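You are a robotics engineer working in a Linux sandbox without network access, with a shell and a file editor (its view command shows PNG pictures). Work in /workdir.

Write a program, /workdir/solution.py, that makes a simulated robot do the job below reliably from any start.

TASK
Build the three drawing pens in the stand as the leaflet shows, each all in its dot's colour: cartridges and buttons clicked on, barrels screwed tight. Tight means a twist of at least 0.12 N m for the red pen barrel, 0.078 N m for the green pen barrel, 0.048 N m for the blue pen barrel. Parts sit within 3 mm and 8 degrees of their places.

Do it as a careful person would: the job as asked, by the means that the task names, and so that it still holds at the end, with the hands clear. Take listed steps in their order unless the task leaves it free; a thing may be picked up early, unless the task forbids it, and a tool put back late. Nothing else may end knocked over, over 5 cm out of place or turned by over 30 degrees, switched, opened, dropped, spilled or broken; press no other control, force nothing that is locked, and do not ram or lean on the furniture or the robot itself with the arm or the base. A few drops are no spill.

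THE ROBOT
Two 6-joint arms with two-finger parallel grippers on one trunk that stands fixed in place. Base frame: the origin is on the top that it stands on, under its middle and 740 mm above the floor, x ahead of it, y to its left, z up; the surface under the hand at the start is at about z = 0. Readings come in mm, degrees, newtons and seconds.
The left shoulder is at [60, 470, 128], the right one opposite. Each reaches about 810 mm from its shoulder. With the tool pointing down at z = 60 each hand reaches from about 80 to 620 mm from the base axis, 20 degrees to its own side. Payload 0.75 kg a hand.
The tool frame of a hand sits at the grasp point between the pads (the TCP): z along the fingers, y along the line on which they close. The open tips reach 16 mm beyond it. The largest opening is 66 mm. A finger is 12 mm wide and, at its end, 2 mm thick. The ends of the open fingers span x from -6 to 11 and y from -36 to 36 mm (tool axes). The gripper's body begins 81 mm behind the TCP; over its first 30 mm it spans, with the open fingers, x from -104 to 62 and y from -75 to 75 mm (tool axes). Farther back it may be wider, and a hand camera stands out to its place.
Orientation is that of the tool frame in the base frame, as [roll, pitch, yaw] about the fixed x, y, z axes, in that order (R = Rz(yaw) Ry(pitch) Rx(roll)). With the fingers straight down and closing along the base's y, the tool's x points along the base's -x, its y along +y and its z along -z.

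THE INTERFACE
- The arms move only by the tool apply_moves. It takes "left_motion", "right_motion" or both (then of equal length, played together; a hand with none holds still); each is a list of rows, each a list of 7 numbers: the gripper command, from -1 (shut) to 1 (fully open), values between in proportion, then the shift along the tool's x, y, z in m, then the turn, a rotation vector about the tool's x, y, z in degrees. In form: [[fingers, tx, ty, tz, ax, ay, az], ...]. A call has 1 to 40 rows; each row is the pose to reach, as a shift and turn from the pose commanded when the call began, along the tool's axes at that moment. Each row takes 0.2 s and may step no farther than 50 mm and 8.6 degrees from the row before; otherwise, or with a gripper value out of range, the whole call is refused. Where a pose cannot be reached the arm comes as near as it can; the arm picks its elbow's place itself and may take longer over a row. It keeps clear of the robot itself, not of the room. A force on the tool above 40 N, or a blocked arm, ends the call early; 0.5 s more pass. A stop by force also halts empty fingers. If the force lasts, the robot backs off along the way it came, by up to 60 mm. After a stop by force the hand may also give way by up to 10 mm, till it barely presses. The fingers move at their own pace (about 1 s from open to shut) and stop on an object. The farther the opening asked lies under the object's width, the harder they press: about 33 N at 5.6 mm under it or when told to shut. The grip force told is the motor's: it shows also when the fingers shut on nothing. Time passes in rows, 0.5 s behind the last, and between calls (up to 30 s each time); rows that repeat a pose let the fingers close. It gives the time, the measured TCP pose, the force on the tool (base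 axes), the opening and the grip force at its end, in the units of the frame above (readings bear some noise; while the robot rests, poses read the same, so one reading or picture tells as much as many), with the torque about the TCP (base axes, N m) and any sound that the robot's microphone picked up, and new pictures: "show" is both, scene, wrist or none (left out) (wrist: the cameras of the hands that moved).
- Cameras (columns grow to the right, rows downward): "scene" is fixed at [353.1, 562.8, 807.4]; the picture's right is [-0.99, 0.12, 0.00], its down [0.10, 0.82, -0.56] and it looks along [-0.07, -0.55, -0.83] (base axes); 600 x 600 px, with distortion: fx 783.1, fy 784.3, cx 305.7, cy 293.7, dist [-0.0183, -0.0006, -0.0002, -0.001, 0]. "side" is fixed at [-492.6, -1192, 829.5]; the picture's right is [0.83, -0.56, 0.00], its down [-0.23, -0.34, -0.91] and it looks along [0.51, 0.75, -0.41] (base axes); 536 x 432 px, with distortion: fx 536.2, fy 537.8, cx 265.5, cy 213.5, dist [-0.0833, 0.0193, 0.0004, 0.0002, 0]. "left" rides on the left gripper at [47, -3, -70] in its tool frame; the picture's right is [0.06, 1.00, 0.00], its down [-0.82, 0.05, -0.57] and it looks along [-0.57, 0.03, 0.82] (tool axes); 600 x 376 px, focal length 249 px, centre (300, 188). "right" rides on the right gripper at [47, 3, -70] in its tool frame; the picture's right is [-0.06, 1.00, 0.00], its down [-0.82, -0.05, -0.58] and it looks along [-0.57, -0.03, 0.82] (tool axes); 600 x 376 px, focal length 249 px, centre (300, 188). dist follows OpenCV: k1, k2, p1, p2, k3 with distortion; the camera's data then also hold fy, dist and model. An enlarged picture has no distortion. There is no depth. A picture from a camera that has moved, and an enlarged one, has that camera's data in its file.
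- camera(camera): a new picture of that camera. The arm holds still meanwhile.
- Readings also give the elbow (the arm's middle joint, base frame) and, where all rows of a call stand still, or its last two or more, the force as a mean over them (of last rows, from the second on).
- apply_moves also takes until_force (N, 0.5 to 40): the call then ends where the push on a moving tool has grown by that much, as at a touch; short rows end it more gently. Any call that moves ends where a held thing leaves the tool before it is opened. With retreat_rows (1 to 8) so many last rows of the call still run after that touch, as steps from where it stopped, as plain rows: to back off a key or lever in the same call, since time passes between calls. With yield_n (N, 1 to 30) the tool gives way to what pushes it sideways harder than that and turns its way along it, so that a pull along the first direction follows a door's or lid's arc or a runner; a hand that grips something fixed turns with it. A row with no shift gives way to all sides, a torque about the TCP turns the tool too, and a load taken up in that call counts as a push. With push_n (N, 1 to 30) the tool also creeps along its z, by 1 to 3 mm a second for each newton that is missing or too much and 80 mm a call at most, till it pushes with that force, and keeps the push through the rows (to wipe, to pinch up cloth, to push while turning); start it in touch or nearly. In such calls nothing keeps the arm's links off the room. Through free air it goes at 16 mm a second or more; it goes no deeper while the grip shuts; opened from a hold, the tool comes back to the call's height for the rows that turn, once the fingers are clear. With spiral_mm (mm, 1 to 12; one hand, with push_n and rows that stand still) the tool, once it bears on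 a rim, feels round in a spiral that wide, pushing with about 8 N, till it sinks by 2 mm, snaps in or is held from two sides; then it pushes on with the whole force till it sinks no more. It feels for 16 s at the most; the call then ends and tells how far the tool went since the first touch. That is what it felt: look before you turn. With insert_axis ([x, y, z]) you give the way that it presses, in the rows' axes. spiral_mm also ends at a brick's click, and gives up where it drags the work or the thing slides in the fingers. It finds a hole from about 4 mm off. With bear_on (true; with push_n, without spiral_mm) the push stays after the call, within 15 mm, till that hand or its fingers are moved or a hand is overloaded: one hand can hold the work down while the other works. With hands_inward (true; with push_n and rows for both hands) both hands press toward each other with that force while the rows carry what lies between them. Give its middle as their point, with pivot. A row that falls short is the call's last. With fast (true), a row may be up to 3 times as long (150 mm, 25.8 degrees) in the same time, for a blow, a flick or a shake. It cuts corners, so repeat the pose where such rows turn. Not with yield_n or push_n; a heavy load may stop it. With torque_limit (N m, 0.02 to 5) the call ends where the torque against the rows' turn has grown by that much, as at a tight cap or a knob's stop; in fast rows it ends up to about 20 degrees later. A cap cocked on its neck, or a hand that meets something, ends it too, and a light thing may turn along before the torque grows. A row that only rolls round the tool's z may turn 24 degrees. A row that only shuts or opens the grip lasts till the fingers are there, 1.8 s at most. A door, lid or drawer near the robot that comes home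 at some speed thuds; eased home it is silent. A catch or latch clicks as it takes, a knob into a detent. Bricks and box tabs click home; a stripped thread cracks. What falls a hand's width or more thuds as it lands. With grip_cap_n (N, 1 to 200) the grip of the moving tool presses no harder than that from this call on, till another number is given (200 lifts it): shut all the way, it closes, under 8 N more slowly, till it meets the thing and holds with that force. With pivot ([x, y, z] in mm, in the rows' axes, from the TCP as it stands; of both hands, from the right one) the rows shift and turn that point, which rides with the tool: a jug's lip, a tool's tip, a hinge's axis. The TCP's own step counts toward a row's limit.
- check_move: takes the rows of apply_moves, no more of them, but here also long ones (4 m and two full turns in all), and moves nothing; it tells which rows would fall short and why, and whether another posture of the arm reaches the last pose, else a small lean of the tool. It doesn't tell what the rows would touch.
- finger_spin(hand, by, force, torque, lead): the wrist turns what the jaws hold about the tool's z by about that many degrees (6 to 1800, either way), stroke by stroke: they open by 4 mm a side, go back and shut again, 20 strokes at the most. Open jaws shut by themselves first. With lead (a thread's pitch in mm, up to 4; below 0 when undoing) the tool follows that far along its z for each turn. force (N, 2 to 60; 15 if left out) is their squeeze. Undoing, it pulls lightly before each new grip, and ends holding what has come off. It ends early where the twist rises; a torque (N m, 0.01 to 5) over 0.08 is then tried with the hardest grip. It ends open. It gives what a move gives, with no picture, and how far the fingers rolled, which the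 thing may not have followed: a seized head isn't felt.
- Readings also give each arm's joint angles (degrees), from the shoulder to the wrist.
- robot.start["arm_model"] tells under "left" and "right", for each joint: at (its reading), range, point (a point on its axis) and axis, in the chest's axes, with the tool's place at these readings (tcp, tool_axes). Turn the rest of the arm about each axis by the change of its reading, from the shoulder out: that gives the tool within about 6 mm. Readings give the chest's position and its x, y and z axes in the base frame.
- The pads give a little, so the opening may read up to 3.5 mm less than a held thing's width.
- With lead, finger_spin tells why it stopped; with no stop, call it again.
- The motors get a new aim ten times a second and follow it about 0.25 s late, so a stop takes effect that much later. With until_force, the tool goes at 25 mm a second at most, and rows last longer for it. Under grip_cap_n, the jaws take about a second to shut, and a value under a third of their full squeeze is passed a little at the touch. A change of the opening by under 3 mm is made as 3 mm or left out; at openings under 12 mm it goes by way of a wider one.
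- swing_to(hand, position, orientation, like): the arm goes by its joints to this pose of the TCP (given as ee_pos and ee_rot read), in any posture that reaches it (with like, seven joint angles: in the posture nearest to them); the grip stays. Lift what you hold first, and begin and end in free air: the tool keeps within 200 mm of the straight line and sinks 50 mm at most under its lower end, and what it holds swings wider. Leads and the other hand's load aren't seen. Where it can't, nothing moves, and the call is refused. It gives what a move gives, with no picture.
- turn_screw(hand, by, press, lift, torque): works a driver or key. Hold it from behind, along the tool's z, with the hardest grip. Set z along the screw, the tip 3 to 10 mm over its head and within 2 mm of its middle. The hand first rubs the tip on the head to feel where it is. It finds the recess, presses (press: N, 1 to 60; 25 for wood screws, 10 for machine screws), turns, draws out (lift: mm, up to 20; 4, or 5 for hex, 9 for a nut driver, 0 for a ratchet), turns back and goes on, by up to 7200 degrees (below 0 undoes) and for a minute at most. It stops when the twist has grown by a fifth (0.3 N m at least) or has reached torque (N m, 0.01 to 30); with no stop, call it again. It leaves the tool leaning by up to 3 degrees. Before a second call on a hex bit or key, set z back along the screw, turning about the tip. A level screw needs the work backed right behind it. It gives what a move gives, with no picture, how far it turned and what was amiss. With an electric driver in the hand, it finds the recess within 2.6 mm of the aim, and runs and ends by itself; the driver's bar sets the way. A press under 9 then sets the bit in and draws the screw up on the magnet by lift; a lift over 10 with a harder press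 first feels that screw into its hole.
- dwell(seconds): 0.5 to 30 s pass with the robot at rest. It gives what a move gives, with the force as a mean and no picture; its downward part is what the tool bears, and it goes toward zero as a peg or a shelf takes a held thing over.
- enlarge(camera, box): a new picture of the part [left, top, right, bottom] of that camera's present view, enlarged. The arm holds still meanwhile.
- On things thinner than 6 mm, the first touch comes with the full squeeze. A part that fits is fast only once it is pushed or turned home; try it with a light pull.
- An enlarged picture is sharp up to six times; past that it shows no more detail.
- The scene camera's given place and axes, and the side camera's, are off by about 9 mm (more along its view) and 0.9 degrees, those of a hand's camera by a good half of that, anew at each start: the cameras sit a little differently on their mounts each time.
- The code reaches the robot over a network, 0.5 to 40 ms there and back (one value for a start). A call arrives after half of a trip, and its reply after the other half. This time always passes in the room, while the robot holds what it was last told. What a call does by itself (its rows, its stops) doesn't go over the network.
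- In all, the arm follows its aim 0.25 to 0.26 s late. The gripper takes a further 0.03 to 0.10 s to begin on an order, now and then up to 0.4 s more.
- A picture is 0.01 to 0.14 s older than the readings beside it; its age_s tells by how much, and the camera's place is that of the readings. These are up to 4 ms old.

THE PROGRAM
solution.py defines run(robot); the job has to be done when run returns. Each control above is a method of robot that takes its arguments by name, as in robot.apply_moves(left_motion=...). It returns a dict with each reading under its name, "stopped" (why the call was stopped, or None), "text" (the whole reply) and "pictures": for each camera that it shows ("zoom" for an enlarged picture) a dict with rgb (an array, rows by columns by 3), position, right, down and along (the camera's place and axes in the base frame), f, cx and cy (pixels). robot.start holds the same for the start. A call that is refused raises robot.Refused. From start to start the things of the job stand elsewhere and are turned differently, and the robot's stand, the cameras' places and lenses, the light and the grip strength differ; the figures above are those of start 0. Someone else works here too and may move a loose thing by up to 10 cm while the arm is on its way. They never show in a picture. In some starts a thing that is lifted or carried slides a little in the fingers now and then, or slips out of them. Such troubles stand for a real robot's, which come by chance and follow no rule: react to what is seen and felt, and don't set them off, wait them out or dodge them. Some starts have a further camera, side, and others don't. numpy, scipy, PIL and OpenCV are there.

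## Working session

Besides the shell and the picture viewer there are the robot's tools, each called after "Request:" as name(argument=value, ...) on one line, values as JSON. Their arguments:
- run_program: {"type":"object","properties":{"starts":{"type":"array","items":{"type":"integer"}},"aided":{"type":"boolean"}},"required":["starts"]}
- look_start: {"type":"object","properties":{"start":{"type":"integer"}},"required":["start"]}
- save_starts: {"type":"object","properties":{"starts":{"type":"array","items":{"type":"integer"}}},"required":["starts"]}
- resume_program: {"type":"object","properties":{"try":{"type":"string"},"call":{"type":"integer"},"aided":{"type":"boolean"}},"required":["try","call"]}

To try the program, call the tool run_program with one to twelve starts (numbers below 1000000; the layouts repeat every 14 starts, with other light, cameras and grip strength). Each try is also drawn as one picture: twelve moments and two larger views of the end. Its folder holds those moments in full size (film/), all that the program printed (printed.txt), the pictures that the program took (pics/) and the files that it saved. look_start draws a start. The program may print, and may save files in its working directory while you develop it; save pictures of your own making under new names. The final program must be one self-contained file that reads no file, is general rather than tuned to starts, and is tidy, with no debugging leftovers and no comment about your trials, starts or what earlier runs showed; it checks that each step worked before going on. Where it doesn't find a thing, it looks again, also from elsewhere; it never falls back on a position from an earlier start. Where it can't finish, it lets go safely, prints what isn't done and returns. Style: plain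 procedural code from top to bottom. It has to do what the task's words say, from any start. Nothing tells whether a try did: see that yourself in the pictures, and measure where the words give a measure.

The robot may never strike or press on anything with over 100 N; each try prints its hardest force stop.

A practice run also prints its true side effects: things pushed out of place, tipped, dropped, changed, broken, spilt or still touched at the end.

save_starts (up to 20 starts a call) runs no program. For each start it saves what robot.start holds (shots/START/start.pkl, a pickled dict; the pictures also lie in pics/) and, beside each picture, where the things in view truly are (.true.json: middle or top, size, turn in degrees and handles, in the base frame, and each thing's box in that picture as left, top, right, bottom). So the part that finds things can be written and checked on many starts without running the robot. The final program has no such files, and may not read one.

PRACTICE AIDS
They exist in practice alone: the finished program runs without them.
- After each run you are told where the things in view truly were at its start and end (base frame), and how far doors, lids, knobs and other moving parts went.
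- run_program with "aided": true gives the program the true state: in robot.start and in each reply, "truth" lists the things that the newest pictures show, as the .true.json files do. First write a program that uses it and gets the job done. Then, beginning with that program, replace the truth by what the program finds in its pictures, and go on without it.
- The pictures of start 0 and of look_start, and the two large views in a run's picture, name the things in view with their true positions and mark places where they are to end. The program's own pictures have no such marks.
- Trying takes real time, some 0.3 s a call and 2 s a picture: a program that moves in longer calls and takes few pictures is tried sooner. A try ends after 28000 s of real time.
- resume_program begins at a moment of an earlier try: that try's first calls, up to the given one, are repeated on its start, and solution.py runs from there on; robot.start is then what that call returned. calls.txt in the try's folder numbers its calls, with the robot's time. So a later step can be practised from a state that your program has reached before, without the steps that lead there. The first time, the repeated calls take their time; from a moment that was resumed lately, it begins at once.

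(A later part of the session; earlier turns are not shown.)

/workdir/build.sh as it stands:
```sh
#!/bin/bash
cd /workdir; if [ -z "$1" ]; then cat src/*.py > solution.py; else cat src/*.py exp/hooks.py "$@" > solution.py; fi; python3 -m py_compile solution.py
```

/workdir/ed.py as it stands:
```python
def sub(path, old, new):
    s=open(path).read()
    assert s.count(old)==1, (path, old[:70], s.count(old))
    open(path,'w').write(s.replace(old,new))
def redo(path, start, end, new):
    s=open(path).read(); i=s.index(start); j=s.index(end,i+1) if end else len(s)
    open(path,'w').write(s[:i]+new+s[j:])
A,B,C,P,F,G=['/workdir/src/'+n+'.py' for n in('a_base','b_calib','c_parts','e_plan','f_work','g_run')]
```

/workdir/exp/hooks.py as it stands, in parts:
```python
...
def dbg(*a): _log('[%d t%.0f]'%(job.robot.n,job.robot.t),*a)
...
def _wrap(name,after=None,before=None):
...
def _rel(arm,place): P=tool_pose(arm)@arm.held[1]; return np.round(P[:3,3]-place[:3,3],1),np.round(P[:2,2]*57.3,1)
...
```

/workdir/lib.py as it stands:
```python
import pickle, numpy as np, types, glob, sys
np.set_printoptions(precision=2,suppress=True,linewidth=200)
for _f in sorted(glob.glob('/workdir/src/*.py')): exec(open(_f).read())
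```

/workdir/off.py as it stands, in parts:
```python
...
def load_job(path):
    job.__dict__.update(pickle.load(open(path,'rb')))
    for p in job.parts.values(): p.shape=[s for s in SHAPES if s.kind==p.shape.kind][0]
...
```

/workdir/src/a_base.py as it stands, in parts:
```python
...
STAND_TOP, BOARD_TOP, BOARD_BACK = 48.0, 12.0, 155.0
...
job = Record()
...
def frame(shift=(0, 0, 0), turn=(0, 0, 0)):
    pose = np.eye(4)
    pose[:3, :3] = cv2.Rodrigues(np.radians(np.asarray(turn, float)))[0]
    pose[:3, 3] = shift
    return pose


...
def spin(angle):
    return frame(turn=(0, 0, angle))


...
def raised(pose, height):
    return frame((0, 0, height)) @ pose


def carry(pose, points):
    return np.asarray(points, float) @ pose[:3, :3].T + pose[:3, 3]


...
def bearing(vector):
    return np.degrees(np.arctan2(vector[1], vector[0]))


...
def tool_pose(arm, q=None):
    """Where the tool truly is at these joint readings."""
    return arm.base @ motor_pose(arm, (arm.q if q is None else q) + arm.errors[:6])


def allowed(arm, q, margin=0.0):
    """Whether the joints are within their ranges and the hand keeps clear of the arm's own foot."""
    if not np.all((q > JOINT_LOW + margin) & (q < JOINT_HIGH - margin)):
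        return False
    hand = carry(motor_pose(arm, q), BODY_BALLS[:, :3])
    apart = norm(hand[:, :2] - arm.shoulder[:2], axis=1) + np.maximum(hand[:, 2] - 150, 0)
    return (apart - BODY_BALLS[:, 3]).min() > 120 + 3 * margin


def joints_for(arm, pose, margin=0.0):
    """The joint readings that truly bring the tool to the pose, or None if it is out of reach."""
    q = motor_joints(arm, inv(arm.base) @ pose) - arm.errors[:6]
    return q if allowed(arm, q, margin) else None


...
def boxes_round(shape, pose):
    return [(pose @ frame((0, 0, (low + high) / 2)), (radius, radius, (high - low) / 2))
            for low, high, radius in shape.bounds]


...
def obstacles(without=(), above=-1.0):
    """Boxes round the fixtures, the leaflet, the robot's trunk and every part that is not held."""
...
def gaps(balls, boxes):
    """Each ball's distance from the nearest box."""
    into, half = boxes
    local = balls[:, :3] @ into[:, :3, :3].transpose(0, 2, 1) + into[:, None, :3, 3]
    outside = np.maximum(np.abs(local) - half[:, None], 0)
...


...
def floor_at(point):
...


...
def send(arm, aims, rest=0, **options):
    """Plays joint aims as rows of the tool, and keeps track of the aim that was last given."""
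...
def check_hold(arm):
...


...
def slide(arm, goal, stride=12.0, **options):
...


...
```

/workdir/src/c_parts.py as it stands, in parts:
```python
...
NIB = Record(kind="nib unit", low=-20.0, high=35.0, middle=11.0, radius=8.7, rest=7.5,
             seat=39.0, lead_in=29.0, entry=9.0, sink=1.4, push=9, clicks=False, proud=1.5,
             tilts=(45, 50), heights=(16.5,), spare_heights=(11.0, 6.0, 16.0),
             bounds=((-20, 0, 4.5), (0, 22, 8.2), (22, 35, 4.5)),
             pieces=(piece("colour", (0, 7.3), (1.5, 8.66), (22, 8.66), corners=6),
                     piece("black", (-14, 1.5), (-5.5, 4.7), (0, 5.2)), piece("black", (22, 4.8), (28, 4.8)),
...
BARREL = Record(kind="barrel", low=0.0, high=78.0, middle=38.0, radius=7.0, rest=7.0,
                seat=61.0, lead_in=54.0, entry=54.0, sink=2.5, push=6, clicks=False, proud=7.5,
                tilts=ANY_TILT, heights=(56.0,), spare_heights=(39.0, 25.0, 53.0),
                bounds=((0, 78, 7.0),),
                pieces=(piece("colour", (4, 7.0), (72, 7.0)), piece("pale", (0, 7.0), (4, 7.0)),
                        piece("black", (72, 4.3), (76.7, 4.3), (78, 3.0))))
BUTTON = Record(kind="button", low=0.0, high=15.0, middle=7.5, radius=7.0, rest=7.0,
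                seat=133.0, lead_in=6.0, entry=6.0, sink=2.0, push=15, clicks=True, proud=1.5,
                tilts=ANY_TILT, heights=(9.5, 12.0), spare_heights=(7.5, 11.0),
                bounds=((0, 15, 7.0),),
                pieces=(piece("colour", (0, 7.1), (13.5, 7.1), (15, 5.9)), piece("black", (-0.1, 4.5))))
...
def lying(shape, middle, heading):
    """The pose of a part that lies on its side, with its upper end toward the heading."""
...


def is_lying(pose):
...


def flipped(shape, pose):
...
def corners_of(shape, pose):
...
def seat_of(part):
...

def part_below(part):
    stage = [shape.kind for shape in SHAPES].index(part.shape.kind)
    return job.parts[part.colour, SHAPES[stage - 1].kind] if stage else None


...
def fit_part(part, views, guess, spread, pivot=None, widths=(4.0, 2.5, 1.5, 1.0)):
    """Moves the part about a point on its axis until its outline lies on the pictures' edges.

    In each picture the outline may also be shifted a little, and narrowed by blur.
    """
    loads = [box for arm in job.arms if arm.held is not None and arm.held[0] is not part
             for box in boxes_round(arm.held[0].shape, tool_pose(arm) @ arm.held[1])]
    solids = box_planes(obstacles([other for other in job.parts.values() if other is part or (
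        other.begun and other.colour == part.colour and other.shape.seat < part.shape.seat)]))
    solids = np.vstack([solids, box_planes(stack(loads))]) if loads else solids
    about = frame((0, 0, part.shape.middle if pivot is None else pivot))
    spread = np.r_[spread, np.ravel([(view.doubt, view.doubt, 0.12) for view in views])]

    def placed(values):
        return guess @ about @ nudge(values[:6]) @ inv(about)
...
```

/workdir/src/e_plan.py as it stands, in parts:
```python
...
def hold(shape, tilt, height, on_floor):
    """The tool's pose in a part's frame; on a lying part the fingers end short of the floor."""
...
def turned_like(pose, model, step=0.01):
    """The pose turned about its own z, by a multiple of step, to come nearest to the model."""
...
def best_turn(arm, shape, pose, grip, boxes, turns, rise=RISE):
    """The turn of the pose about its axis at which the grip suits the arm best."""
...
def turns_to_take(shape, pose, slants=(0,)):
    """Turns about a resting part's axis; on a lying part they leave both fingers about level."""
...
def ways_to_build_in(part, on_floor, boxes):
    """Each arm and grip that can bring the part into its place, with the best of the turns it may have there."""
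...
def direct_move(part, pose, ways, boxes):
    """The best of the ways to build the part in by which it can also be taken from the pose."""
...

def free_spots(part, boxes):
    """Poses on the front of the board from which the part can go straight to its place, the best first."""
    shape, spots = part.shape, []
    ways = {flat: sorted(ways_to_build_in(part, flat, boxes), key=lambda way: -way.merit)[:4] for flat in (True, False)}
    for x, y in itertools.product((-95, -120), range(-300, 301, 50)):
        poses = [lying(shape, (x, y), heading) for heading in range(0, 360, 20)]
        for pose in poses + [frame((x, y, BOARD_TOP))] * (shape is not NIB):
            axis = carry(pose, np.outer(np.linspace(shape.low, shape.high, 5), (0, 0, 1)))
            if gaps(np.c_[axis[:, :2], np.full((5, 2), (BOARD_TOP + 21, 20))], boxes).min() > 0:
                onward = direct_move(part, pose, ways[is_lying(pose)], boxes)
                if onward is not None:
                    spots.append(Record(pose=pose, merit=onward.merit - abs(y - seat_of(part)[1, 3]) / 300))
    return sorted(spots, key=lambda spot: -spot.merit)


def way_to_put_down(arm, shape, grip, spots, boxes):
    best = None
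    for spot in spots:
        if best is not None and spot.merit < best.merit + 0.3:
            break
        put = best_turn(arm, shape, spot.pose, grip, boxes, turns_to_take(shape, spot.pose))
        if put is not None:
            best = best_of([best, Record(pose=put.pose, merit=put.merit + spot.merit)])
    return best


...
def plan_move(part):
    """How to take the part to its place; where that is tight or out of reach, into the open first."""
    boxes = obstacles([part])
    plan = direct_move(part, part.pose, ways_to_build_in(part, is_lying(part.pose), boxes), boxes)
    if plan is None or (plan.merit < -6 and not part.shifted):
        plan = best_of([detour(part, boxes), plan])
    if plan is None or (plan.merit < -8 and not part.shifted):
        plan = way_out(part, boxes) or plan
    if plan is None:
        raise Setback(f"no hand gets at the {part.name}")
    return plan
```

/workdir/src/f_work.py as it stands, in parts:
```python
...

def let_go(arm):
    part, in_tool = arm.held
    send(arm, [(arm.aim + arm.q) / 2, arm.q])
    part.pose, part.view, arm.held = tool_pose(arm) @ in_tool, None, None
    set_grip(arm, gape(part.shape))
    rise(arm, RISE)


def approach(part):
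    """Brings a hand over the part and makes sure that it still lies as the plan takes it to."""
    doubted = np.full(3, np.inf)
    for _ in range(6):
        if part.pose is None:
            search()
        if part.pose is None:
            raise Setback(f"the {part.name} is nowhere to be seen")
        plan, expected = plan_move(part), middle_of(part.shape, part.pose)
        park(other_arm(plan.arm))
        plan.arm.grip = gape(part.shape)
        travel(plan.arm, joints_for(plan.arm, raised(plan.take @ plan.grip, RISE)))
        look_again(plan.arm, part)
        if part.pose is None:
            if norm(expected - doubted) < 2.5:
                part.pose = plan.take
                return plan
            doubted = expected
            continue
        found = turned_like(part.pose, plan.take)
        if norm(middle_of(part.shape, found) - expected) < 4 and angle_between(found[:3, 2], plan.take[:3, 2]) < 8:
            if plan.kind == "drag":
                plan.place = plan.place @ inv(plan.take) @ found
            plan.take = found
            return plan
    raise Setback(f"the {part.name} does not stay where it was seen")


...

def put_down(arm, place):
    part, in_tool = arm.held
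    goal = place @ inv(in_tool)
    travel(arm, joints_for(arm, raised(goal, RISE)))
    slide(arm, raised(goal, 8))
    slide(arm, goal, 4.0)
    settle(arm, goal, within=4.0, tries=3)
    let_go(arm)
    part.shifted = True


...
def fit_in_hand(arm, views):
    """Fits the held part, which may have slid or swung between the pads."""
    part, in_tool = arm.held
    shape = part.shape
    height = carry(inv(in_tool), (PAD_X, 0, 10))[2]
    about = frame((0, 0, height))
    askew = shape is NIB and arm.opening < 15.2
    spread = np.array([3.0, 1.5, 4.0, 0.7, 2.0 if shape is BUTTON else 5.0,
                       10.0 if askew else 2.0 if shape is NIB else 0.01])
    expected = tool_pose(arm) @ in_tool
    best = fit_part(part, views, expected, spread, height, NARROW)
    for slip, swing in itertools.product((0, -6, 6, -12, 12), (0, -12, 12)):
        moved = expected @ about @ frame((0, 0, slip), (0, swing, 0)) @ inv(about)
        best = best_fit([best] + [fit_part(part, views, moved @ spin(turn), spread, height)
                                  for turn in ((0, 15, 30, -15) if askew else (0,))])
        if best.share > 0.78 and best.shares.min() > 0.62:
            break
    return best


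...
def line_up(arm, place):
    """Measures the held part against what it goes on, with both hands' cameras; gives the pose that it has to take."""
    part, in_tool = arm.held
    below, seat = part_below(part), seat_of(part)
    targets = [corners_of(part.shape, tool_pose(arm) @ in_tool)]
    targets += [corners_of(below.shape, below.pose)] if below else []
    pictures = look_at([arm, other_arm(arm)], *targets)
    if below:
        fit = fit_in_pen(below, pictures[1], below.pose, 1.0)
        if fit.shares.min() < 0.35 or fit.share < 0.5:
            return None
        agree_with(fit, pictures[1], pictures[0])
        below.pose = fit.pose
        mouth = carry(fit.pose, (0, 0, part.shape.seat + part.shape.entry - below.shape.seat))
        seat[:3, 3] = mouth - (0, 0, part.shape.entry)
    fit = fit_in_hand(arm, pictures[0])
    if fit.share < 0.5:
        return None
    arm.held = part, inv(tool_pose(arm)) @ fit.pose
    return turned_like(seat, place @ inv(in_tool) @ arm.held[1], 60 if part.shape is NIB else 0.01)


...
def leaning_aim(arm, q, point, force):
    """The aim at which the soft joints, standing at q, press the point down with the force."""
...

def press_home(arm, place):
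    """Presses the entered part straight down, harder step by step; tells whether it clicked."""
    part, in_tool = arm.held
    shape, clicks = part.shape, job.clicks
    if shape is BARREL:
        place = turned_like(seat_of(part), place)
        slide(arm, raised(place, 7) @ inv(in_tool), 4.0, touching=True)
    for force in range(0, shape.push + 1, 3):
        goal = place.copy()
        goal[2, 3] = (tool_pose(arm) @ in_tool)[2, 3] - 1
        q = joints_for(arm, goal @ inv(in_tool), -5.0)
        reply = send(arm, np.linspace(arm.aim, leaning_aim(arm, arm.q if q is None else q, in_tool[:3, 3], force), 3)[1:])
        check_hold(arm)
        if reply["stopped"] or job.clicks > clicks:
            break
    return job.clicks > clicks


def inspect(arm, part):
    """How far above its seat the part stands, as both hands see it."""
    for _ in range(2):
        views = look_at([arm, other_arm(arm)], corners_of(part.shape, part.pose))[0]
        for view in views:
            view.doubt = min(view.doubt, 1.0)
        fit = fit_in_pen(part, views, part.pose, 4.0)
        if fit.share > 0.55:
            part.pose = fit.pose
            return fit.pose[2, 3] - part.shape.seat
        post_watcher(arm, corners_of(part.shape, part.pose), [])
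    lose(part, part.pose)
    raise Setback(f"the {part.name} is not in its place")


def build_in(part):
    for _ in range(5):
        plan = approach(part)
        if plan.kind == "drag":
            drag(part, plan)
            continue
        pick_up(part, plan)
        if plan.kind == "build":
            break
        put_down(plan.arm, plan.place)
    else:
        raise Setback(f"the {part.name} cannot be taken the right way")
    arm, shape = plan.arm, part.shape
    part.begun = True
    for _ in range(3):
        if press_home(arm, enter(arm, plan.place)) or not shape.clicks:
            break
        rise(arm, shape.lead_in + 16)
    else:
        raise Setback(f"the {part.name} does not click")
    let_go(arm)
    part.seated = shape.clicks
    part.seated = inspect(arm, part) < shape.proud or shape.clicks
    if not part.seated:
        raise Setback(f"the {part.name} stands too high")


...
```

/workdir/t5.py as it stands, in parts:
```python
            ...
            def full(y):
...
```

```bash
cd /workdir && cp -r src src_v3 && cat > e1.py <<'E'
exec(open('/workdir/ed.py').read())
sub(F,"""    askew = shape is NIB and arm.opening < 15.2
    spread = np.array([3.0, 1.5, 4.0, 0.7, 2.0 if shape is BUTTON else 5.0,
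                       10.0 if askew else 2.0 if shape is NIB else 0.01])
""","""    askew = shape is NIB and arm.opening < 15.2
    spread = np.array([3.0, 1.5, 4.0, 0.7, 2.0 if shape is BUTTON else 5.0, 8.0 if shape is NIB else 0.01])
""")
redo(P,"def free_spots(","def way_to_put_down(",'''def free_spots(part, boxes):
    """Poses on the front of the board from which the part can go on, the best first.

    From the best it goes straight to its place; from the others it has to be stood up first.
    """
    shape, spots = part.shape, []
    ways = {flat: sorted(ways_to_build_in(part, flat, boxes), key=lambda way: -way.merit)[:4] for flat in (True, False)}
    if shape is not NIB:
        ways[True] += [Record(arm=arm, grip=hold(shape, 45, shape.heights[0], True), place=None, merit=-7.0)
                       for arm in job.arms]
    for x, y in itertools.product((-95, -120), range(-300, 301, 50)):
        poses = [lying(shape, (x, y), heading) for heading in range(0, 360, 20)]
        for pose in poses + [frame((x, y, BOARD_TOP))] * (shape is not NIB):
            axis = carry(pose, np.outer(np.linspace(shape.low, shape.high, 5), (0, 0, 1)))
            if gaps(np.c_[axis[:, :2], np.full((5, 2), (BOARD_TOP + 21, 20))], boxes).min() > 0:
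                onward = direct_move(part, pose, ways[is_lying(pose)], boxes)
                if onward is not None:
                    spots.append(Record(pose=pose, merit=onward.merit - abs(y - seat_of(part)[1, 3]) / 300))
    return sorted(spots, key=lambda spot: -spot.merit)


''')
E
python3 e1.py; cat > cover.py <<'E'
# planning coverage for dropped parts
exec(open('/workdir/off.py').read())
import sys
seed=int(sys.argv[1]); N=int(sys.argv[2]); rng=np.random.default_rng(seed)
states=sorted(glob.glob('runs/032_start*/state_*.pkl'))
res=[]
for k in range(N):
    f=states[rng.integers(len(states))]; load_job(f)
    todo=[p for p in job.parts.values() if not p.done and p.pose is not None]
    part=todo[0]; sh=part.shape; part.shifted=False
    while True:
        xy=rng.uniform((-130,-320),(130,320)); u=rng.uniform()
        pose=lying(sh,xy,rng.uniform(0,360))
        if sh is BUTTON and u<.3: pose=frame((*xy,floor_at(xy))); pose=flipped(sh,pose) if u<.15 else pose
        lvl=floor_at(xy)
        balls=np.array([(*carry(pose,(0,0,z)),r*.9) for lo,hi,r in sh.bounds for z in np.linspace(lo+2,hi-2,6)])
        if gaps(balls,obstacles([part],lvl)).min()>0 and lvl in(12,48): break
    part.pose=pose; chain=[]; t=time.time()
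    for i in range(5):
        try: p=plan_move(part)
        except Setback: chain.append('NONE'); break
        chain.append('%s%.0f'%(p.kind,p.merit))
        if p.kind=='build': break
        if p.kind=='drag': part.pose=frame((p.place-p.take)[:3,3]*(1 if sh is NIB else .25))@part.pose
        else: part.pose=p.place; part.shifted=True
    ok=chain[-1].startswith('build'); res.append(ok)
    print('ok ' if ok else 'BAD',k,f[5:],part.name,np.round(xy),'head %.0f z %.1f'%(bearing(pose[:3,2]),pose[2,2]),chain,'%.0fs'%(time.time()-t),flush=True)
print(np.mean(res))
E
export OMP_NUM_THREADS=1 OPENBLAS_NUM_THREADS=1; (timeout 560 python3 cover.py 1 70 > cov1.txt &  timeout 560 python3 cover.py 2 70 > cov2.txt; wait); cat cov1.txt cov2.txt | grep -c ok; cat cov1.txt cov2.txt | grep -E "BAD|drag"; tail -n1 cov1.txt cov2.txt
```

```text
132
ok  18 032_start18/state_0224.pkl blue nib unit [  11. -194.] head 88 z 0.0 ['drag10', 'shift-2', 'build-2'] 2s
BAD 22 032_start21/state_0704.pkl red button [-13. -85.] head 0 z -1.0 ['drag8', 'drag7', 'drag9', 'drag9', 'drag9'] 27s
BAD 30 032_start25/state_0688.pkl red button [ 37. -76.] head -179 z 0.0 ['drag4', 'drag3', 'drag3', 'drag3', 'drag4'] 12s
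BAD 42 032_start23/state_0794.pkl red button [ 114. -306.] head 0 z -1.0 ['drag17', 'drag18', 'drag19', 'drag19', 'drag20'] 24s
ok  46 032_start18/state_0096.pkl red nib unit [-125. -268.] head 149 z 0.0 ['drag6', 'build-2'] 1s
ok  57 032_start24/state_0762.pkl blue button [  72. -142.] head -175 z 0.0 ['drag7', 'drag8', 'drag10', 'shift-7', 'build-2'] 19s
BAD 5 032_start25/state_0793.pkl blue button [ -74. -256.] head 0 z -1.0 ['drag12', 'drag13', 'drag14', 'drag16', 'drag17'] 25s
BAD 8 032_start27/state_0703.pkl red button [-83.  66.] head 0 z -1.0 ['drag14', 'drag16', 'drag17', 'drag19', 'drag21'] 26s
BAD 11 032_start21/state_0762.pkl green button [49. 35.] head 0 z -1.0 ['drag2', 'drag7', 'drag8', 'drag10', 'drag13'] 21s
ok  16 032_start21/state_0148.pkl green nib unit [ 79. 207.] head -75 z 0.0 ['drag7', 'shift-2', 'build-2'] 1s
BAD 24 032_start19/state_0295.pkl blue cartridge [46. -4.] head -95 z 0.0 ['NONE'] 1s
BAD 49 032_start19/state_0689.pkl green button [-35.  77.] head 0 z -1.0 ['drag12', 'drag11', 'drag11', 'drag11', 'drag11'] 29s
ok  66 032_start25/state_0688.pkl red button [-86. 161.] head -63 z 0.0 ['drag9', 'shift-7', 'build-2'] 10s
==> cov1.txt <==
0.9571428571428572

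==> cov2.txt <==
0.9285714285714286
```

```bash
cd /workdir && cat > t42.py <<'E'
exec(open('/workdir/off.py').read())
load_job('runs/032_start27/state_0703.pkl')
part=job.parts['red','button']; shape=part.shape
part.pose=flipped(shape,frame((-83,66,12)))
boxes=obstacles([part]); 
sp=free_spots(part,boxes); print(len(sp),sum(is_lying(s.pose) for s in sp))
for arm in job.arms:
  for tilt in range(-135,150,15):
    for h in shape.spare_heights:
        grip=hold(shape,tilt,h,abs(tilt)>30)
        take=best_turn(arm,shape,part.pose,grip,boxes,turns_to_take(shape,part.pose,(0,-10,10,-20,20)))
        if take:
            put=way_to_put_down(arm,shape,grip,sp,boxes)
            anyput=way_to_put_down(arm,shape,grip,[Record(pose=lying(shape,(-110,y),hd),merit=0) for y in(-200,0,200) for hd in range(0,360,20)],boxes)
            print(arm.side,tilt,h,round(take.merit,1),put and round(put.merit,1),anyput and round(anyput.merit,1))
E
python3 t42.py
```

```text
267 247
left -135 7.5 -0.1 -8.2 -0.2
left -135 11.0 -6.4 -8.1 -0.2
left 120 7.5 -1.1 -7.6 -0.2
left 135 7.5 -0.3 -8.2 -0.1
left 135 11.0 -6.5 -8.2 -0.3
right -135 7.5 -0.3 -8.1 -0.3
right -135 11.0 -6.5 -8.1 -0.3
right 120 7.5 -1.0 -7.9 -0.2
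right 135 7.5 -0.3 -8.0 -0.1
right 135 11.0 -6.5 -8.0 -0.2
```

```bash
cd /workdir && grep -h "plan " runs/032_start*/log.txt | awk '{k=($5=="nib")?"nib "$8:$5" "$7; c[k]++} END{for(k in c) print k,c[k]}' | sort; grep -h "plan " runs/032_start*/log.txt | grep -E "merit -([5-9]|1[0-9])\." | cut -c1-120
```

```text
barrel build 37
button build 36
cartridge build 37
nib build 47
nib drag 4
nib shift 33
```

```bash
cd /workdir && cat > e2.py <<'E'
exec(open('/workdir/ed.py').read())
sub(P,"    if plan is None or (plan.merit < -8 and not part.shifted):","    if plan is None or (plan.merit < -8 and not part.shifted and part.shape is NIB):")
E
python3 e2.py; export OMP_NUM_THREADS=1 OPENBLAS_NUM_THREADS=1; (timeout 570 python3 cover.py 1 170 > cov1.txt &  timeout 570 python3 cover.py 2 170 > cov2.txt; wait); cat cov1.txt cov2.txt | grep -c ok; cat cov1.txt cov2.txt | grep -E "BAD|drag|-1[0-9]'"; tail -n1 cov1.txt cov2.txt
```

```text
339
ok  18 032_start18/state_0224.pkl blue nib unit [  11. -194.] head 88 z 0.0 ['drag10', 'shift-2', 'build-2'] 2s
ok  30 032_start25/state_0688.pkl red button [ 37. -76.] head -179 z 0.0 ['shift-14', 'build-2'] 5s
ok  46 032_start18/state_0096.pkl red nib unit [-125. -268.] head 149 z 0.0 ['drag6', 'build-2'] 1s
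ok  57 032_start24/state_0762.pkl blue button [  72. -142.] head -175 z 0.0 ['shift-15', 'build-2'] 4s
ok  71 032_start19/state_0722.pkl blue button [56. 36.] head -30 z 0.0 ['shift-13', 'build-2'] 5s
ok  82 032_start20/state_0606.pkl blue barrel [50. 25.] head -96 z 0.0 ['drag3', 'drag6', 'shift-9', 'build-2'] 5s
ok  83 032_start18/state_0706.pkl red button [-24. -10.] head -46 z 0.0 ['shift-13', 'build-2'] 5s
ok  85 032_start16/state_0554.pkl blue barrel [ 28. 146.] head 118 z 0.0 ['drag7', 'build-3'] 1s
ok  88 032_start25/state_0479.pkl green barrel [ 19. 185.] head 81 z 0.0 ['shift-10', 'build-1'] 3s
ok  101 032_start16/state_0173.pkl blue nib unit [  80. -170.] head -104 z 0.0 ['drag6', 'shift-2', 'build-2'] 2s
ok  144 032_start25/state_0793.pkl blue button [ 89. -29.] head 35 z 0.0 ['shift-14', 'build-2'] 6s
ok  159 032_start20/state_0712.pkl red button [  15. -116.] head 139 z 0.0 ['shift-13', 'build-2'] 5s
ok  169 032_start17/state_0683.pkl red button [ -61. -105.] head 72 z 0.0 ['shift-15', 'build-2'] 5s
ok  11 032_start21/state_0762.pkl green button [49. 35.] head 0 z -1.0 ['drag2', 'shift-9', 'build-2'] 6s
ok  16 032_start21/state_0148.pkl green nib unit [ 79. 207.] head -75 z 0.0 ['drag7', 'shift-2', 'build-2'] 2s
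BAD 24 032_start19/state_0295.pkl blue cartridge [46. -4.] head -95 z 0.0 ['NONE'] 1s
ok  66 032_start25/state_0688.pkl red button [-86. 161.] head -63 z 0.0 ['shift-13', 'build-2'] 5s
ok  91 032_start23/state_0451.pkl red barrel [-25. 228.] head 90 z 0.0 ['drag7', 'drag9', 'shift-3', 'build-1'] 6s
ok  100 032_start16/state_0725.pkl blue button [  24. -235.] head -119 z 0.0 ['drag7', 'build-4'] 1s
ok  115 032_start19/state_0722.pkl blue button [103. 173.] head 0 z -1.0 ['shift-10', 'build-2'] 5s
ok  138 032_start26/state_0085.pkl red nib unit [ 62. -12.] head -128 z 0.0 ['drag5', 'shift-2', 'build-2'] 2s
ok  152 032_start17/state_0075.pkl red nib unit [ 60. -99.] head -71 z 0.0 ['drag6', 'shift-2', 'build-2'] 2s
==> cov1.txt <==
1.0

==> cov2.txt <==
0.9941176470588236
```

```bash
cd /workdir && for s in 28 30 31 33 36 37 38 40; do echo == $s; grep -v "roll " runs/033_start$s/log.txt | grep -v "apply_moves\]  \['stops so far" | grep -B4 -A2 -i "apply_moves\] [a-z]" | cut -c1-260; done
```

```text
== 28
[449 t868]   pen red barrel o [ 8.2 59.4 63.6] mid [  8.1  59.5 101.6] ax [-0.  0.] head 129 sc 117 sh [0.91] shift [ 0. -0.] [0.2]
[453 t872]   grip left 12.9 [  7.59  60.82 123.41]
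[460 t892]   pen red barrel o [ 8.2 59.4 62.9] mid [  8.1  59.3 100.9] ax [-0.  -0.1] head -129 sc 103 sh [0.87] shift [-0. -0.] [0.2]
[463 t895]   grip left 12.9 [  8.7   61.37 124.57]
   [464 t907 apply_moves] stopped in row 35 (left hand): the torque grew by the amount asked; the commanded pose is now the measured one []
[475 t917]   tighten 0.218 wanted 0.201
[480 t934]   post [ 0.9   0.32 -0.3 ] dist 185 cpu 0.6
--
[569 t1086]   grip right 12.9 [  7.3  -60.38 123.26]
[576 t1108]   pen blue barrel o [  8.5 -59.7  62.9] mid [  8.4 -59.6 100.9] ax [-0.   0.2] head 93 sc 86 sh [0.83] shift [-0. -0.] [0.2]
[581 t1112]   settle False 4 [ 0.7  0.1 -4. ] [-0.1 -0.1  0.1]
[583 t1114]   grip right 12.9 [  8.09 -60.28 120.88]
   [584 t1124 apply_moves] stopped in row 39 (right hand): the torque grew by the amount asked; the commanded pose is now the measured on []
[588 t1127]   tighten 0.151 wanted 0.107
[593 t1140]   post [-0.6  -0.76 -0.26] dist 194 cpu 0.6
--
[669 t1293]   grip left 12.9 [  8.16   0.47 126.46]
[676 t1318]   pen green barrel o [ 8.1 -0.6 62.9] mid [  8.1  -0.6 100.9] ax [ 0.  -0.1] head -75 sc 100 sh [0.86] shift [ 0. -0.] [0.2]
[681 t1322]   settle False 4 [ 0.3 -0.8  0.1] [-0.1  0.1 -0.2]
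[683 t1324]   grip left 12.9 [  7.68  -0.14 126.95]
   [684 t1332 apply_moves] stopped in row 36 (left hand): the torque grew by the amount asked; the commanded pose is now the measured one []
[689 t1337]   tighten 0.151 wanted 0.146
[694 t1350]   post [-0.61  0.74 -0.27] dist 189 cpu 0.6
== 30
[469 t950]   pen red barrel o [ 8.2 59.5 63.1] mid [  8.1  59.6 101.1] ax [-0.1  0.2] head 114 sc 121 sh [0.91] shift [-0. -0.] [0.2]
[472 t954]   grip left 13.1 [  7.67  60.48 123.35]
[479 t974]   pen red barrel o [ 8.2 59.5 62.5] mid [  8.2  59.6 100.5] ax [-0.   0.1] head 102 sc 111 sh [0.89] shift [0. 0.] [0.2]
[482 t978]   grip left 13.1 [  8.01  59.76 124.64]
   [483 t989 apply_moves] stopped in row 34 (left hand): the torque grew by the amount asked; the commanded pose is now the measured one []
[494 t999]   tighten 0.226 wanted 0.201
[499 t1017]   post [ 0.86  0.44 -0.26] dist 189 cpu 0.9
--
[572 t1156]   grip left 13.4 [  8.51   2.13 125.41]
[579 t1177]   pen green barrel o [ 8.1 -0.4 62.2] mid [  8.   -0.1 100.1] ax [-0.1  0.3] head 107 sc 124 sh [0.92] shift [ 0. -0.] [0.2]
[584 t1181]   settle False 4 [ 0.4 -0.1  1.3] [0.2 0.1 0. ]
[586 t1183]   grip left 13.1 [  8.31   0.29 126.  ]
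   [587 t1197 apply_moves] stopped in row 34 (left hand): the torque grew by the amount asked; the commanded pose is now the measured one []
[596 t1205]   tighten 0.149 wanted 0.146
[601 t1223]   post [ 0.88  0.4  -0.26] dist 190 cpu 1.1
--
[706 t1427]   pen blue barrel o [  8.7 -59.9  63.5] mid [  8.6 -59.9 101.5] ax [-0.1  0.1] head 126 sc 95 sh [0.85] shift [ 0. -0.] [0.2]
[710 t1431]   grip right 13.4 [  8.13 -60.79 123.7 ]
[717 t1449]   pen blue barrel o [  8.7 -59.9  62.7] mid [  8.7 -59.8 100.7] ax [-0.   0.1] head 105 sc 101 sh [0.87] shift [-0. -0.] [0.2]
[721 t1453]   grip right 13.1 [  8.26 -60.21 127.86]
   [722 t1462 apply_moves] stopped in row 38 (right hand): the torque grew by the amount asked; the commanded pose is now the measured on []
[725 t1465]   tighten 0.158 wanted 0.107
[730 t1478]   post [-0.59 -0.77 -0.25] dist 191 cpu 0.6
== 31
[503 t965]   settle False 4 [ 1.6 -0.1  1.5] [ 0.4  0.  -0.3]
[505 t967]   grip left 12.9 [  8.46  58.86 125.91]
[512 t984]   pen red barrel o [ 8.2 59.4 62.7] mid [  8.2  59.4 100.7] ax [0. 0.] head 34 sc 123 sh [0.92] shift [ 0. -0.] [0.2]
[517 t989]   grip left 12.9 [  8.4   61.36 124.46]
   [518 t998 apply_moves] stopped in row 35 (left hand): the torque grew by the amount asked; the commanded pose is now the measured one []
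[532 t1010]   tighten 0.199 wanted 0.201
[536 t1021]   post [-0.24  0.93 -0.28] dist 300 cpu 0.4
--
[625 t1182]   grip right 12.9 [  7.7  -60.75 123.22]
[632 t1203]   pen blue barrel o [  8.7 -59.9  62.8] mid [  8.7 -59.8 100.8] ax [0.  0.2] head 82 sc 111 sh [0.89] shift [ 0. -0.] [0.2]
[637 t1207]   settle False 4 [ 0.6  0.9 -3.3] [ 0.1  0.1 -0.1]
[639 t1209]   grip right 12.9 [  8.03 -60.64 121.49]
   [640 t1219 apply_moves] stopped in row 39 (right hand): the torque grew by the amount asked; the commanded pose is now the measured on []
[643 t1222]   tighten 0.155 wanted 0.107
[648 t1235]   post [-0.59 -0.77 -0.25] dist 191 cpu 0.6
--
[742 t1444]   pen green barrel o [ 8.1 -0.5 63.5] mid [  8.   -0.5 101.5] ax [-0.1  0. ] head 143 sc 116 sh [0.9] shift [-0. -0.] [0.2]
[745 t1447]   grip left 12.9 [  8.25   0.3  126.64]
[752 t1466]   pen green barrel o [ 8.1 -0.5 62.6] mid [  8.1  -0.4 100.6] ax [-0.1  0.1] head 136 sc 116 sh [0.91] shift [-0. -0.] [0.2]
[755 t1469]   grip left 12.9 [  7.75  -0.33 124.58]
   [756 t1477 apply_moves] stopped in row 35 (left hand): the torque grew by the amount asked; the commanded pose is now the measured one []
[763 t1484]   tighten 0.148 wanted 0.146
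[768 t1502]   post [ 0.88  0.39 -0.25] dist 189 cpu 1.8
== 33
[152 t426] plan blue nib unit left shift merit -2.8 tilt 90 q [-76.  34.  78.   0.  68. -37.] cpu 0.9
[155 t429]   rest blue nib unit o [-63.4 324.7  20. ] mid [-53.9 319.3  19.6] ax [ 49.9 -28.1] head -29 sc 79 sh [0.83] shift [ 0. -0.]
[155 t429] plan blue nib unit left drag merit 6.1 tilt 92 q [-26. -12. 141.  -0.  50.  14.] cpu 1.2
[158 t433]   rest blue nib unit o [-63.7 324.8  20.4] mid [-54.1 319.4  19.8] ax [ 49.9 -28. ] head -29 sc 179 sh [0.87 0.83] shift [-0.   0.   0.   0.2]
   [164 t442 apply_moves] stopped in row 9 (left hand): the force on the tool passed its limit at 40 N (the readings are from after the  ['stops so far: 1, the hardest at 40 N']
[165 t443] dragged by [22.52 13.    0.  ]
[165 t443] plan blue nib unit left shift merit -1.9 tilt 75 q [-73.  44.  61.  -8.  87. -32.] cpu 0.8
--
[580 t1290]   pen red barrel o [ 8.2 59.4 63.5] mid [  8.1  59.5 101.5] ax [-0.1  0.2] head 112 sc 128 sh [0.93] shift [ 0. -0.] [0.2]
[583 t1293]   grip left 12.9 [  8.12  60.56 125.14]
[590 t1311]   pen red barrel o [ 8.2 59.4 62.7] mid [  8.2  59.4 100.7] ax [ 0.1 -0. ] head -31 sc 113 sh [0.9] shift [ 0. -0.] [0.2]
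[593 t1314]   grip left 12.9 [  7.51  60.13 124.43]
   [594 t1328 apply_moves] stopped in row 35 (left hand): the torque grew by the amount asked; the commanded pose is now the measured one ['stops so far: 1, the hardest at 40 N']
[607 t1339]   tighten 0.210 wanted 0.201
[611 t1350]   post [-0.3   0.91 -0.28] dist 240 cpu 0.4
--
[721 t1564]   pen green barrel o [ 8.1 -0.5 63.3] mid [  8.   -0.3 101.3] ax [-0.2  0.2] head 132 sc 135 sh [0.95] shift [-0. -0.] [0.2]
[725 t1567]   grip left 12.9 [  8.05   1.15 122.57]
[732 t1587]   pen green barrel o [ 8.1 -0.4 62.3] mid [  8.   -0.2 100.3] ax [-0.2  0.3] head 121 sc 128 sh [0.93] shift [ 0. -0.] [0.2]
[737 t1592]   grip left 12.6 [  8.18  -0.56 126.57]
   [738 t1602 apply_moves] stopped in row 37 (left hand): the torque grew by the amount asked; the commanded pose is now the measured one ['stops so far: 1, the hardest at 40 N']
[748 t1611]   tighten 0.153 wanted 0.146
[752 t1623]   post [-0.26  0.92 -0.28] dist 192 cpu 0.6
== 36
[505 t956]   pen green barrel o [ 8.1 -0.4 63. ] mid [  8.   -0.3 101. ] ax [-0.1  0.1] head 128 sc 67 sh [0.82] shift [-0. -0.] [0.2]
[508 t960]   grip left 12.8 [  8.49   0.32 126.66]
[515 t983]   pen green barrel o [ 8.1 -0.4 62.2] mid [  8.   -0.3 100.2] ax [-0.1  0.1] head 132 sc 65 sh [0.84] shift [-0. -0.] [0.2]
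[518 t987]   grip left 12.8 [  7.5    0.3  123.75]
   [519 t995 apply_moves] stopped in row 36 (left hand): the torque grew by the amount asked; the commanded pose is now the measured one []
[526 t1001]   tighten 0.167 wanted 0.146
[530 t1012]   post [-0.23  0.93 -0.28] dist 189 cpu 0.4
--
[600 t1139]   pen blue barrel o [  8.1 -60.4  62.9] mid [  8.1 -60.2 100.9] ax [-0.   0.3] head 94 sc 116 sh [0.91] shift [ 0. -0.] [0.2]
[604 t1143]   grip left 13.1 [  7.86 -59.36 123.64]
[611 t1161]   pen blue barrel o [  8.  -60.4  61.9] mid [  7.9 -60.2  99.9] ax [-0.1  0.3] head 118 sc 92 sh [0.84] shift [ 0. -0.] [0.2]
[615 t1165]   grip left 13.1 [  7.85 -59.08 123.34]
   [616 t1174 apply_moves] stopped in row 38 (left hand): the torque grew by the amount asked; the commanded pose is now the measured one []
[626 t1184]   tighten 0.126 wanted 0.107
[631 t1197]   post [-0.6   0.76 -0.26] dist 188 cpu 0.6
--
[703 t1349]   pen red barrel o [ 8.1 59.6 63. ] mid [  8.   59.7 101. ] ax [-0.1  0.2] head 109 sc 107 sh [0.89] shift [ 0. -0.] [0.2]
[706 t1352]   grip left 12.8 [  7.94  60.36 125.15]
[713 t1374]   pen red barrel o [ 8.2 59.6 62.3] mid [  8.1  59.6 100.3] ax [-0.1  0.1] head 130 sc 106 sh [0.89] shift [-0. -0.] [0.2]
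[716 t1377]   grip left 12.8 [  7.83  61.73 124.05]
   [717 t1388 apply_moves] stopped in row 37 (left hand): the torque grew by the amount asked; the commanded pose is now the measured one []
[728 t1398]   tighten 0.215 wanted 0.201
[732 t1410]   post [-0.27  0.92 -0.28] dist 239 cpu 0.3
== 37
[101 t282] plan green nib unit left shift merit -1.8 tilt 90 q [-67.  30.  86.   2.  62. -50.] cpu 0.9
[104 t286]   rest green nib unit o [81.8 97.  18.8] mid [ 77.8 107.2  19.3] ax [-20.8  53.3] head 111 sc 83 sh [0.83] shift [ 0. -0.]
[104 t286] plan green nib unit left build merit -3.3 tilt 50 q [-40.  49.  58. -44.  91. -67.] cpu 0.0
[107 t291]   rest green nib unit o [82.1 96.7 19. ] mid [ 78.1 107.   19.5] ax [-20.9  53.3] head 111 sc 129 sh [0.7  0.82] shift [ 0.   0.1 -0.1 -0.4]
   [116 t300 apply_moves] stopped in row 1 (left hand): the force on the tool passed its limit at 40 N (the readings are from after the  ['stops so far: 1, the hardest at 40 N']
[116 t300] SETBACK in settle the left arm was stopped: stopped in row 1 (left hand): the force on the tool passed its limit at 40 N (the readings are from after the stop); the commanded pose is now the measured one
[116 t300] clear hand left
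--
[542 t1114]   pen red barrel o [ 8.2 59.4 63.5] mid [  8.1  59.5 101.5] ax [-0.1  0.1] head 140 sc 133 sh [0.95] shift [ 0. -0.] [0.2]
[545 t1118]   grip left 13.0 [  7.88  60.64 124.26]
[552 t1139]   pen red barrel o [ 8.2 59.4 62.8] mid [  8.2  59.4 100.8] ax [-0.1 -0. ] head -145 sc 123 sh [0.93] shift [ 0. -0.] [0.2]
[555 t1142]   grip left 13.0 [  7.31  60.77 122.95]
   [556 t1150 apply_moves] stopped in row 35 (left hand): the torque grew by the amount asked; the commanded pose is now the measured one ['stops so far: 1, the hardest at 40 N']
[564 t1157]   tighten 0.217 wanted 0.201
[568 t1168]   post [-0.24  0.93 -0.28] dist 299 cpu 0.4
--
[656 t1326]   settle False 4 [ 0.  -2.2 -1.2] [-0.1 -0.1  0.1]
[658 t1328]   grip right 13.0 [  6.18 -62.26 123.46]
[665 t1352]   pen blue barrel o [  8.7 -59.9  62.7] mid [  8.6 -59.7 100.7] ax [-0.1  0.3] head 104 sc 67 sh [0.76] shift [ 0. -0.] [0.2]
[668 t1356]   grip right 12.7 [  8.42 -60.05 126.6 ]
   [669 t1369 apply_moves] stopped in row 37 (right hand): the torque grew by the amount asked; the commanded pose is now the measured on ['stops so far: 1, the hardest at 40 N']
[673 t1373]   tighten 0.111 wanted 0.107
[678 t1386]   post [-0.6  -0.75 -0.26] dist 191 cpu 0.6
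--
[782 t1595]   pen green barrel o [ 8.1 -0.4 63.3] mid [  8.   -0.4 101.3] ax [-0.1  0.1] head 127 sc 128 sh [0.93] shift [ 0. -0.] [0.2]
[788 t1601]   grip left 13.0 [  7.95   2.31 125.07]
[795 t1624]   pen green barrel o [ 8.1 -0.6 62.7] mid [  8.   -0.6 100.7] ax [-0.1 -0. ] head -157 sc 124 sh [0.93] shift [ 0. -0.] [0.2]
[800 t1629]   grip left 13.0 [  8.1    0.04 127.26]
   [801 t1641 apply_moves] stopped in row 38 (left hand): the torque grew by the amount asked; the commanded pose is now the measured one ['stops so far: 1, the hardest at 40 N']
[810 t1649]   tighten 0.157 wanted 0.146
[816 t1663]   post [-0.61  0.75 -0.25] dist 188 cpu 0.5
== 38
[515 t982]   pen red barrel o [ 7.9 60.  62.8] mid [  7.7  60.2 100.8] ax [-0.2  0.3] head 124 sc 109 sh [0.9] shift [ 0. -0.] [0.2]
[518 t985]   grip left 12.8 [  7.39  63.32 122.35]
[525 t1007]   pen red barrel o [ 7.4 60.3 62.2] mid [  7.3  60.4 100.2] ax [-0.2  0.1] head 146 sc 111 sh [0.9] shift [0. 0.] [0.2]
[528 t1010]   grip left 12.9 [  8.13  61.19 123.68]
   [529 t1018 apply_moves] stopped in row 36 (left hand): the torque grew by the amount asked; the commanded pose is now the measured one []
[542 t1030]   tighten 0.212 wanted 0.201
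[546 t1041]   post [-0.25  0.93 -0.28] dist 301 cpu 0.3
--
[617 t1167]   pen green barrel o [ 8.1 -0.4 62.9] mid [  8.   -0.1 100.9] ax [-0.2  0.3] head 126 sc 83 sh [0.91] shift [ 0. -0.] [0.2]
[623 t1173]   grip left 13.3 [  8.04  -0.2  127.31]
[630 t1194]   pen green barrel o [ 8.1 -0.4 62.2] mid [  7.9  -0.3 100.2] ax [-0.2  0.2] head 128 sc 59 sh [0.83] shift [ 0. -0.] [0.2]
[635 t1199]   grip left 13.3 [  7.31   0.57 123.01]
   [636 t1208 apply_moves] stopped in row 37 (left hand): the torque grew by the amount asked; the commanded pose is now the measured one []
[650 t1220]   tighten 0.105 wanted 0.146
[655 t1226]   pen green barrel o [ 8.1 -0.3 61.3] mid [ 7.9 -0.1 99.3] ax [-0.3  0.3] head 135 sc 68 sh [0.91] shift [-0. -0.] [0.2]
[658 t1229]   grip left 13.3 [  7.82   0.79 124.23]
   [659 t1230 apply_moves] stopped in row 3 (left hand): the torque grew by the amount asked; the commanded pose is now the measured one []
[673 t1243]   tighten 0.174 wanted 0.146
[678 t1256]   post [-0.62  0.75 -0.25] dist 188 cpu 0.6
--
[888 t1609] plan blue barrel left build merit -1.5 tilt 30 q [-62.  23.  82.  12.  47. 150.] cpu 0.2
[893 t1628]   rest blue barrel o [-88.9 -76.   18.8] mid [-117.9  -51.4   19.4] ax [-43.7  37.1] head 140 sc 101 sh [0.68 0.65] shift [ 0.  -0.1 -0.1  0.1]
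[893 t1628] plan blue barrel left build merit -1.5 tilt 30 q [-62.  23.  82.  12.  47. 150.] cpu 0.2
[896 t1635]   rest blue barrel o [-88.3 -76.3  18.6] mid [-117.3  -51.8   19.1] ax [-43.8  37. ] head 140 sc 89 sh [0.7  0.59] shift [ 0.  -0.1 -0.3  0.2]
   [903 t1644 apply_moves] stopped in row 5 (left hand): the held thing left the tool; the commanded pose is now the measured one []
[903 t1644] SETBACK in pick_up the blue barrel left the fingers
[903 t1644] clear hand right
--
[1009 t1748]   pen blue cartridge o [  8.8 -58.6  66.9] mid [  9.6 -57.5  94.9] ax [1.7 2.2] head 52 sc 1 sh [0.29 0.26] shift [ 0.  0. -0. -0.] [0.3, 0.3]
[1009 t1748] SETBACK in finish the blue barrel does not go on
[1009 t1748] clear hand right
[1011 t1750] clear hand left
   [1018 t1780 apply_moves] stopped in row 11 (left hand): the force on the tool passed its limit at 40 N (the readings are from after the ['stops so far: 1, the hardest at 40 N']
[1018 t1780] SETBACK in put_down the left arm was stopped: stopped in row 11 (left hand): the force on the tool passed its limit at 40 N (the readings are from after the stop); the commanded pose is now the measured one
[1018 t1780] clear hand left
--
[1035 t1830]   rest blue barrel o [-130.7  -29.7   18.9] mid [-97.6 -48.3  19.1] ax [ 50.  -28.1] head -29 sc 116 sh [0.98] shift [0. 0.] cut
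[1035 t1830] plan blue barrel right shift merit -1.3 tilt 75 q [  40.   44.   87.   65.   94. -132.] cpu 3.7
[1038 t1842]   rest blue barrel o [-131.3  -29.2   19.4] mid [-98.2 -47.8  19.5] ax [ 50.  -28.1] head -29 sc 305 sh [0.96 0.98] shift [ 0.   0.  -0.3 -0.8] cut
[1046 t1850] picked 12.9
   [1051 t1864 apply_moves] stopped in row 2 (right hand): the force on the tool passed its limit at 40 N (the readings are from after the ['stops so far: 2, the hardest at 40 N']
[1051 t1864] SETBACK in settle the right arm was stopped: stopped in row 2 (right hand): the force on the tool passed its limit at 40 N (the readings are from after the stop); the commanded pose is now the measured one
[1051 t1864] clear hand left
[1052 t1865] clear hand right
   [1060 t1880 apply_moves] stopped in row 2 (right hand): the force on the tool passed its limit at 40 N (the readings are from after the ['stops so far: 3, the hardest at 40 N']
[1060 t1880] SETBACK in settle the right arm was stopped: stopped in row 2 (right hand): the force on the tool passed its limit at 40 N (the readings are from after the stop); the commanded pose is now the measured one
[1060 t1880] clear hand right
== 40
[449 t856]   pen red barrel o [ 8.3 59.5 63.3] mid [  8.2  59.6 101.3] ax [-0.1  0.1] head 120 sc 122 sh [0.92] shift [-0. -0.] [0.2]
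[453 t861]   grip left 12.9 [  8.63  59.65 127.31]
[460 t882]   pen red barrel o [ 8.1 59.5 62.3] mid [  8.1  59.6 100.3] ax [-0.1  0.1] head 116 sc 116 sh [0.91] shift [ 0. -0.] [0.2]
[463 t885]   grip left 13.1 [  8.42  60.62 124.3 ]
   [464 t894 apply_moves] stopped in row 36 (left hand): the torque grew by the amount asked; the commanded pose is now the measured one []
[474 t904]   tighten 0.205 wanted 0.201
[478 t915]   post [-0.24  0.93 -0.27] dist 300 cpu 0.4
--
[562 t1065]   settle False 4 [ 0.7 -1.   2.2] [0.3 0.2 0.1]
[564 t1067]   grip left 12.9 [  8.22   1.09 126.67]
[571 t1091]   pen green barrel o [ 8.  -0.4 62.3] mid [  8.   -0.3 100.3] ax [-0.1  0.1] head 129 sc 111 sh [0.89] shift [ 0. -0.] [0.2]
[576 t1096]   grip left 12.9 [  7.91   0.57 126.44]
   [577 t1104 apply_moves] stopped in row 34 (left hand): the torque grew by the amount asked; the commanded pose is now the measured one []
[589 t1115]   tighten 0.154 wanted 0.146
[595 t1129]   post [-0.6   0.76 -0.25] dist 189 cpu 0.6
--
[684 t1280]   pen blue barrel o [  8.6 -59.8  63.6] mid [  8.5 -59.7 101.6] ax [-0.2  0.2] head 126 sc 116 sh [0.9] shift [ 0. -0.] [0.2]
[687 t1283]   grip right 12.9 [  6.9  -60.01 126.55]
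[694 t1306]   pen blue barrel o [  8.6 -59.9  62.8] mid [  8.6 -59.7 100.8] ax [-0.   0.3] head 99 sc 116 sh [0.9] shift [ 0. -0.] [0.2]
[699 t1311]   grip right 12.9 [  7.65 -59.46 122.25]
   [700 t1324 apply_moves] stopped in row 36 (right hand): the torque grew by the amount asked; the commanded pose is now the measured on []
[704 t1328]   tighten 0.114 wanted 0.107
[709 t1342]   post [-0.58 -0.77 -0.25] dist 192 cpu 0.6
```

```bash
cd /workdir && cat > e3.py <<'E'
exec(open('/workdir/ed.py').read())
sub(A,'''def allowed(arm, q''','''def load_pose(arm):
    return tool_pose(arm) @ arm.held[1]


def allowed(arm, q''')
redo(F,"def press_home(","def inspect(",'''def lean_on(arm, place, force):
    """Presses the held part straight down toward the place."""
    in_tool, goal = arm.held[1], place.copy()
    goal[2, 3] = load_pose(arm)[2, 3] - 1
    q = joints_for(arm, goal @ inv(in_tool), -5.0)
    aim = leaning_aim(arm, arm.q if q is None else q, in_tool[:3, 3], force)
    reply = send(arm, np.linspace(arm.aim, aim, 3)[1:])
    check_hold(arm)
    return reply


def press_home(arm, place):
    """Presses the entered part down, harder step by step; tells whether it clicked.

    A nib unit whose corners catch on the socket is turned to and fro until it sinks.
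    """
    part, in_tool = arm.held
    shape, clicks = part.shape, job.clicks
    if shape is BARREL:
        place = turned_like(seat_of(part), place)
        slide(arm, raised(place, 7) @ inv(in_tool), 4.0, touching=True)
    for force in range(0, shape.push + 1, 3):
        if lean_on(arm, place, force)["stopped"] or job.clicks > clicks:
            break
    for turn in (5, 10, 15, 5, -5, -10, -15):
        if shape is NIB and load_pose(arm)[2, 3] > shape.seat + 3:
            lean_on(arm, place @ spin(turn), 5)
    return job.clicks > clicks


''')
sub(C,'''def part_below(part):''','''def in_place(part):
    """Whether the part is one that needs no click and stands on its seat."""
    offset = part.pose[:3, 3] - seat_of(part)[:3, 3]
    return not part.shape.clicks and part.pose[2, 2] > 0.98 and norm(offset[:2]) < 6 and offset[2] < part.shape.proud


def part_below(part):''')
sub(F,'''    """Brings a hand over the part and makes sure that it still lies as the plan takes it to."""
''','''    """Brings a hand over the part and makes sure that it still lies as planned; gives no plan if it is in place."""
''')
sub(F,'''is nowhere to be seen")
''','''is nowhere to be seen")
        if in_place(part):
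            return None
''')
sub(F,'''            plan.take = found
            return plan
''','''            plan.take = found
            return None if in_place(part) else plan
''')
sub(F,'''        plan = approach(part)
''','''        plan = approach(part)
        if plan is None:
            part.seated = True
            return
''')
sub(F,"    part.pose, part.view, arm.held = tool_pose(arm) @ in_tool, None, None","    part.pose, part.view, arm.held = load_pose(arm), None, None")
sub(F,'''def let_go(arm):
    part, in_tool = arm.held
''','''def let_go(arm):
    part = arm.held[0]
''')
sub(F,"    expected = tool_pose(arm) @ in_tool\n","    expected = load_pose(arm)\n")
sub(F,"corners_of(part.shape, tool_pose(arm) @ in_tool)]","corners_of(part.shape, load_pose(arm))]")
sub(C,"boxes_round(arm.held[0].shape, tool_pose(arm) @ arm.held[1])]","boxes_round(arm.held[0].shape, load_pose(arm))]")
sub(G,"tool_pose(arm) @ arm.held[1])","load_pose(arm))")
sub(F,'''def put_down(arm, place):
    part, in_tool = arm.held
''','''def put_down(arm, place):
    part, in_tool = arm.held
''')
E
python3 e3.py; cat > exp/wiggle.py <<'E'

_line_up=line_up; _k=[0]
def line_up(arm,place):
    r=_line_up(arm,place)
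    if r is not None and arm.held[0].shape is NIB:
        e={'red':11,'green':-13,'blue':8}[arm.held[0].colour]
        dbg('YAW ERROR',e); arm.held=arm.held[0],arm.held[1]@spin(e)
    return r
_wrap('lean_on',lambda r,t,arm,place,f: dbg('    lean',f,'yaw %.1f'%(bearing(load_pose(arm)[:3,0])%60),*_rel(arm,place),arm.opening))
_fin=finish
def finish(part):
    if part.shape is NIB: _fin(part)
E
./build.sh exp/wiggle.py; grep -n "tool_pose(arm) @" src/*.py
```

```text
src/a_base.py:155:    return tool_pose(arm) @ arm.held[1]
src/b_calib.py:127:    return [make_view(reply["pictures"][arm.side], tool_pose(arm) @ arm.mount, hands) for arm in arms]
```

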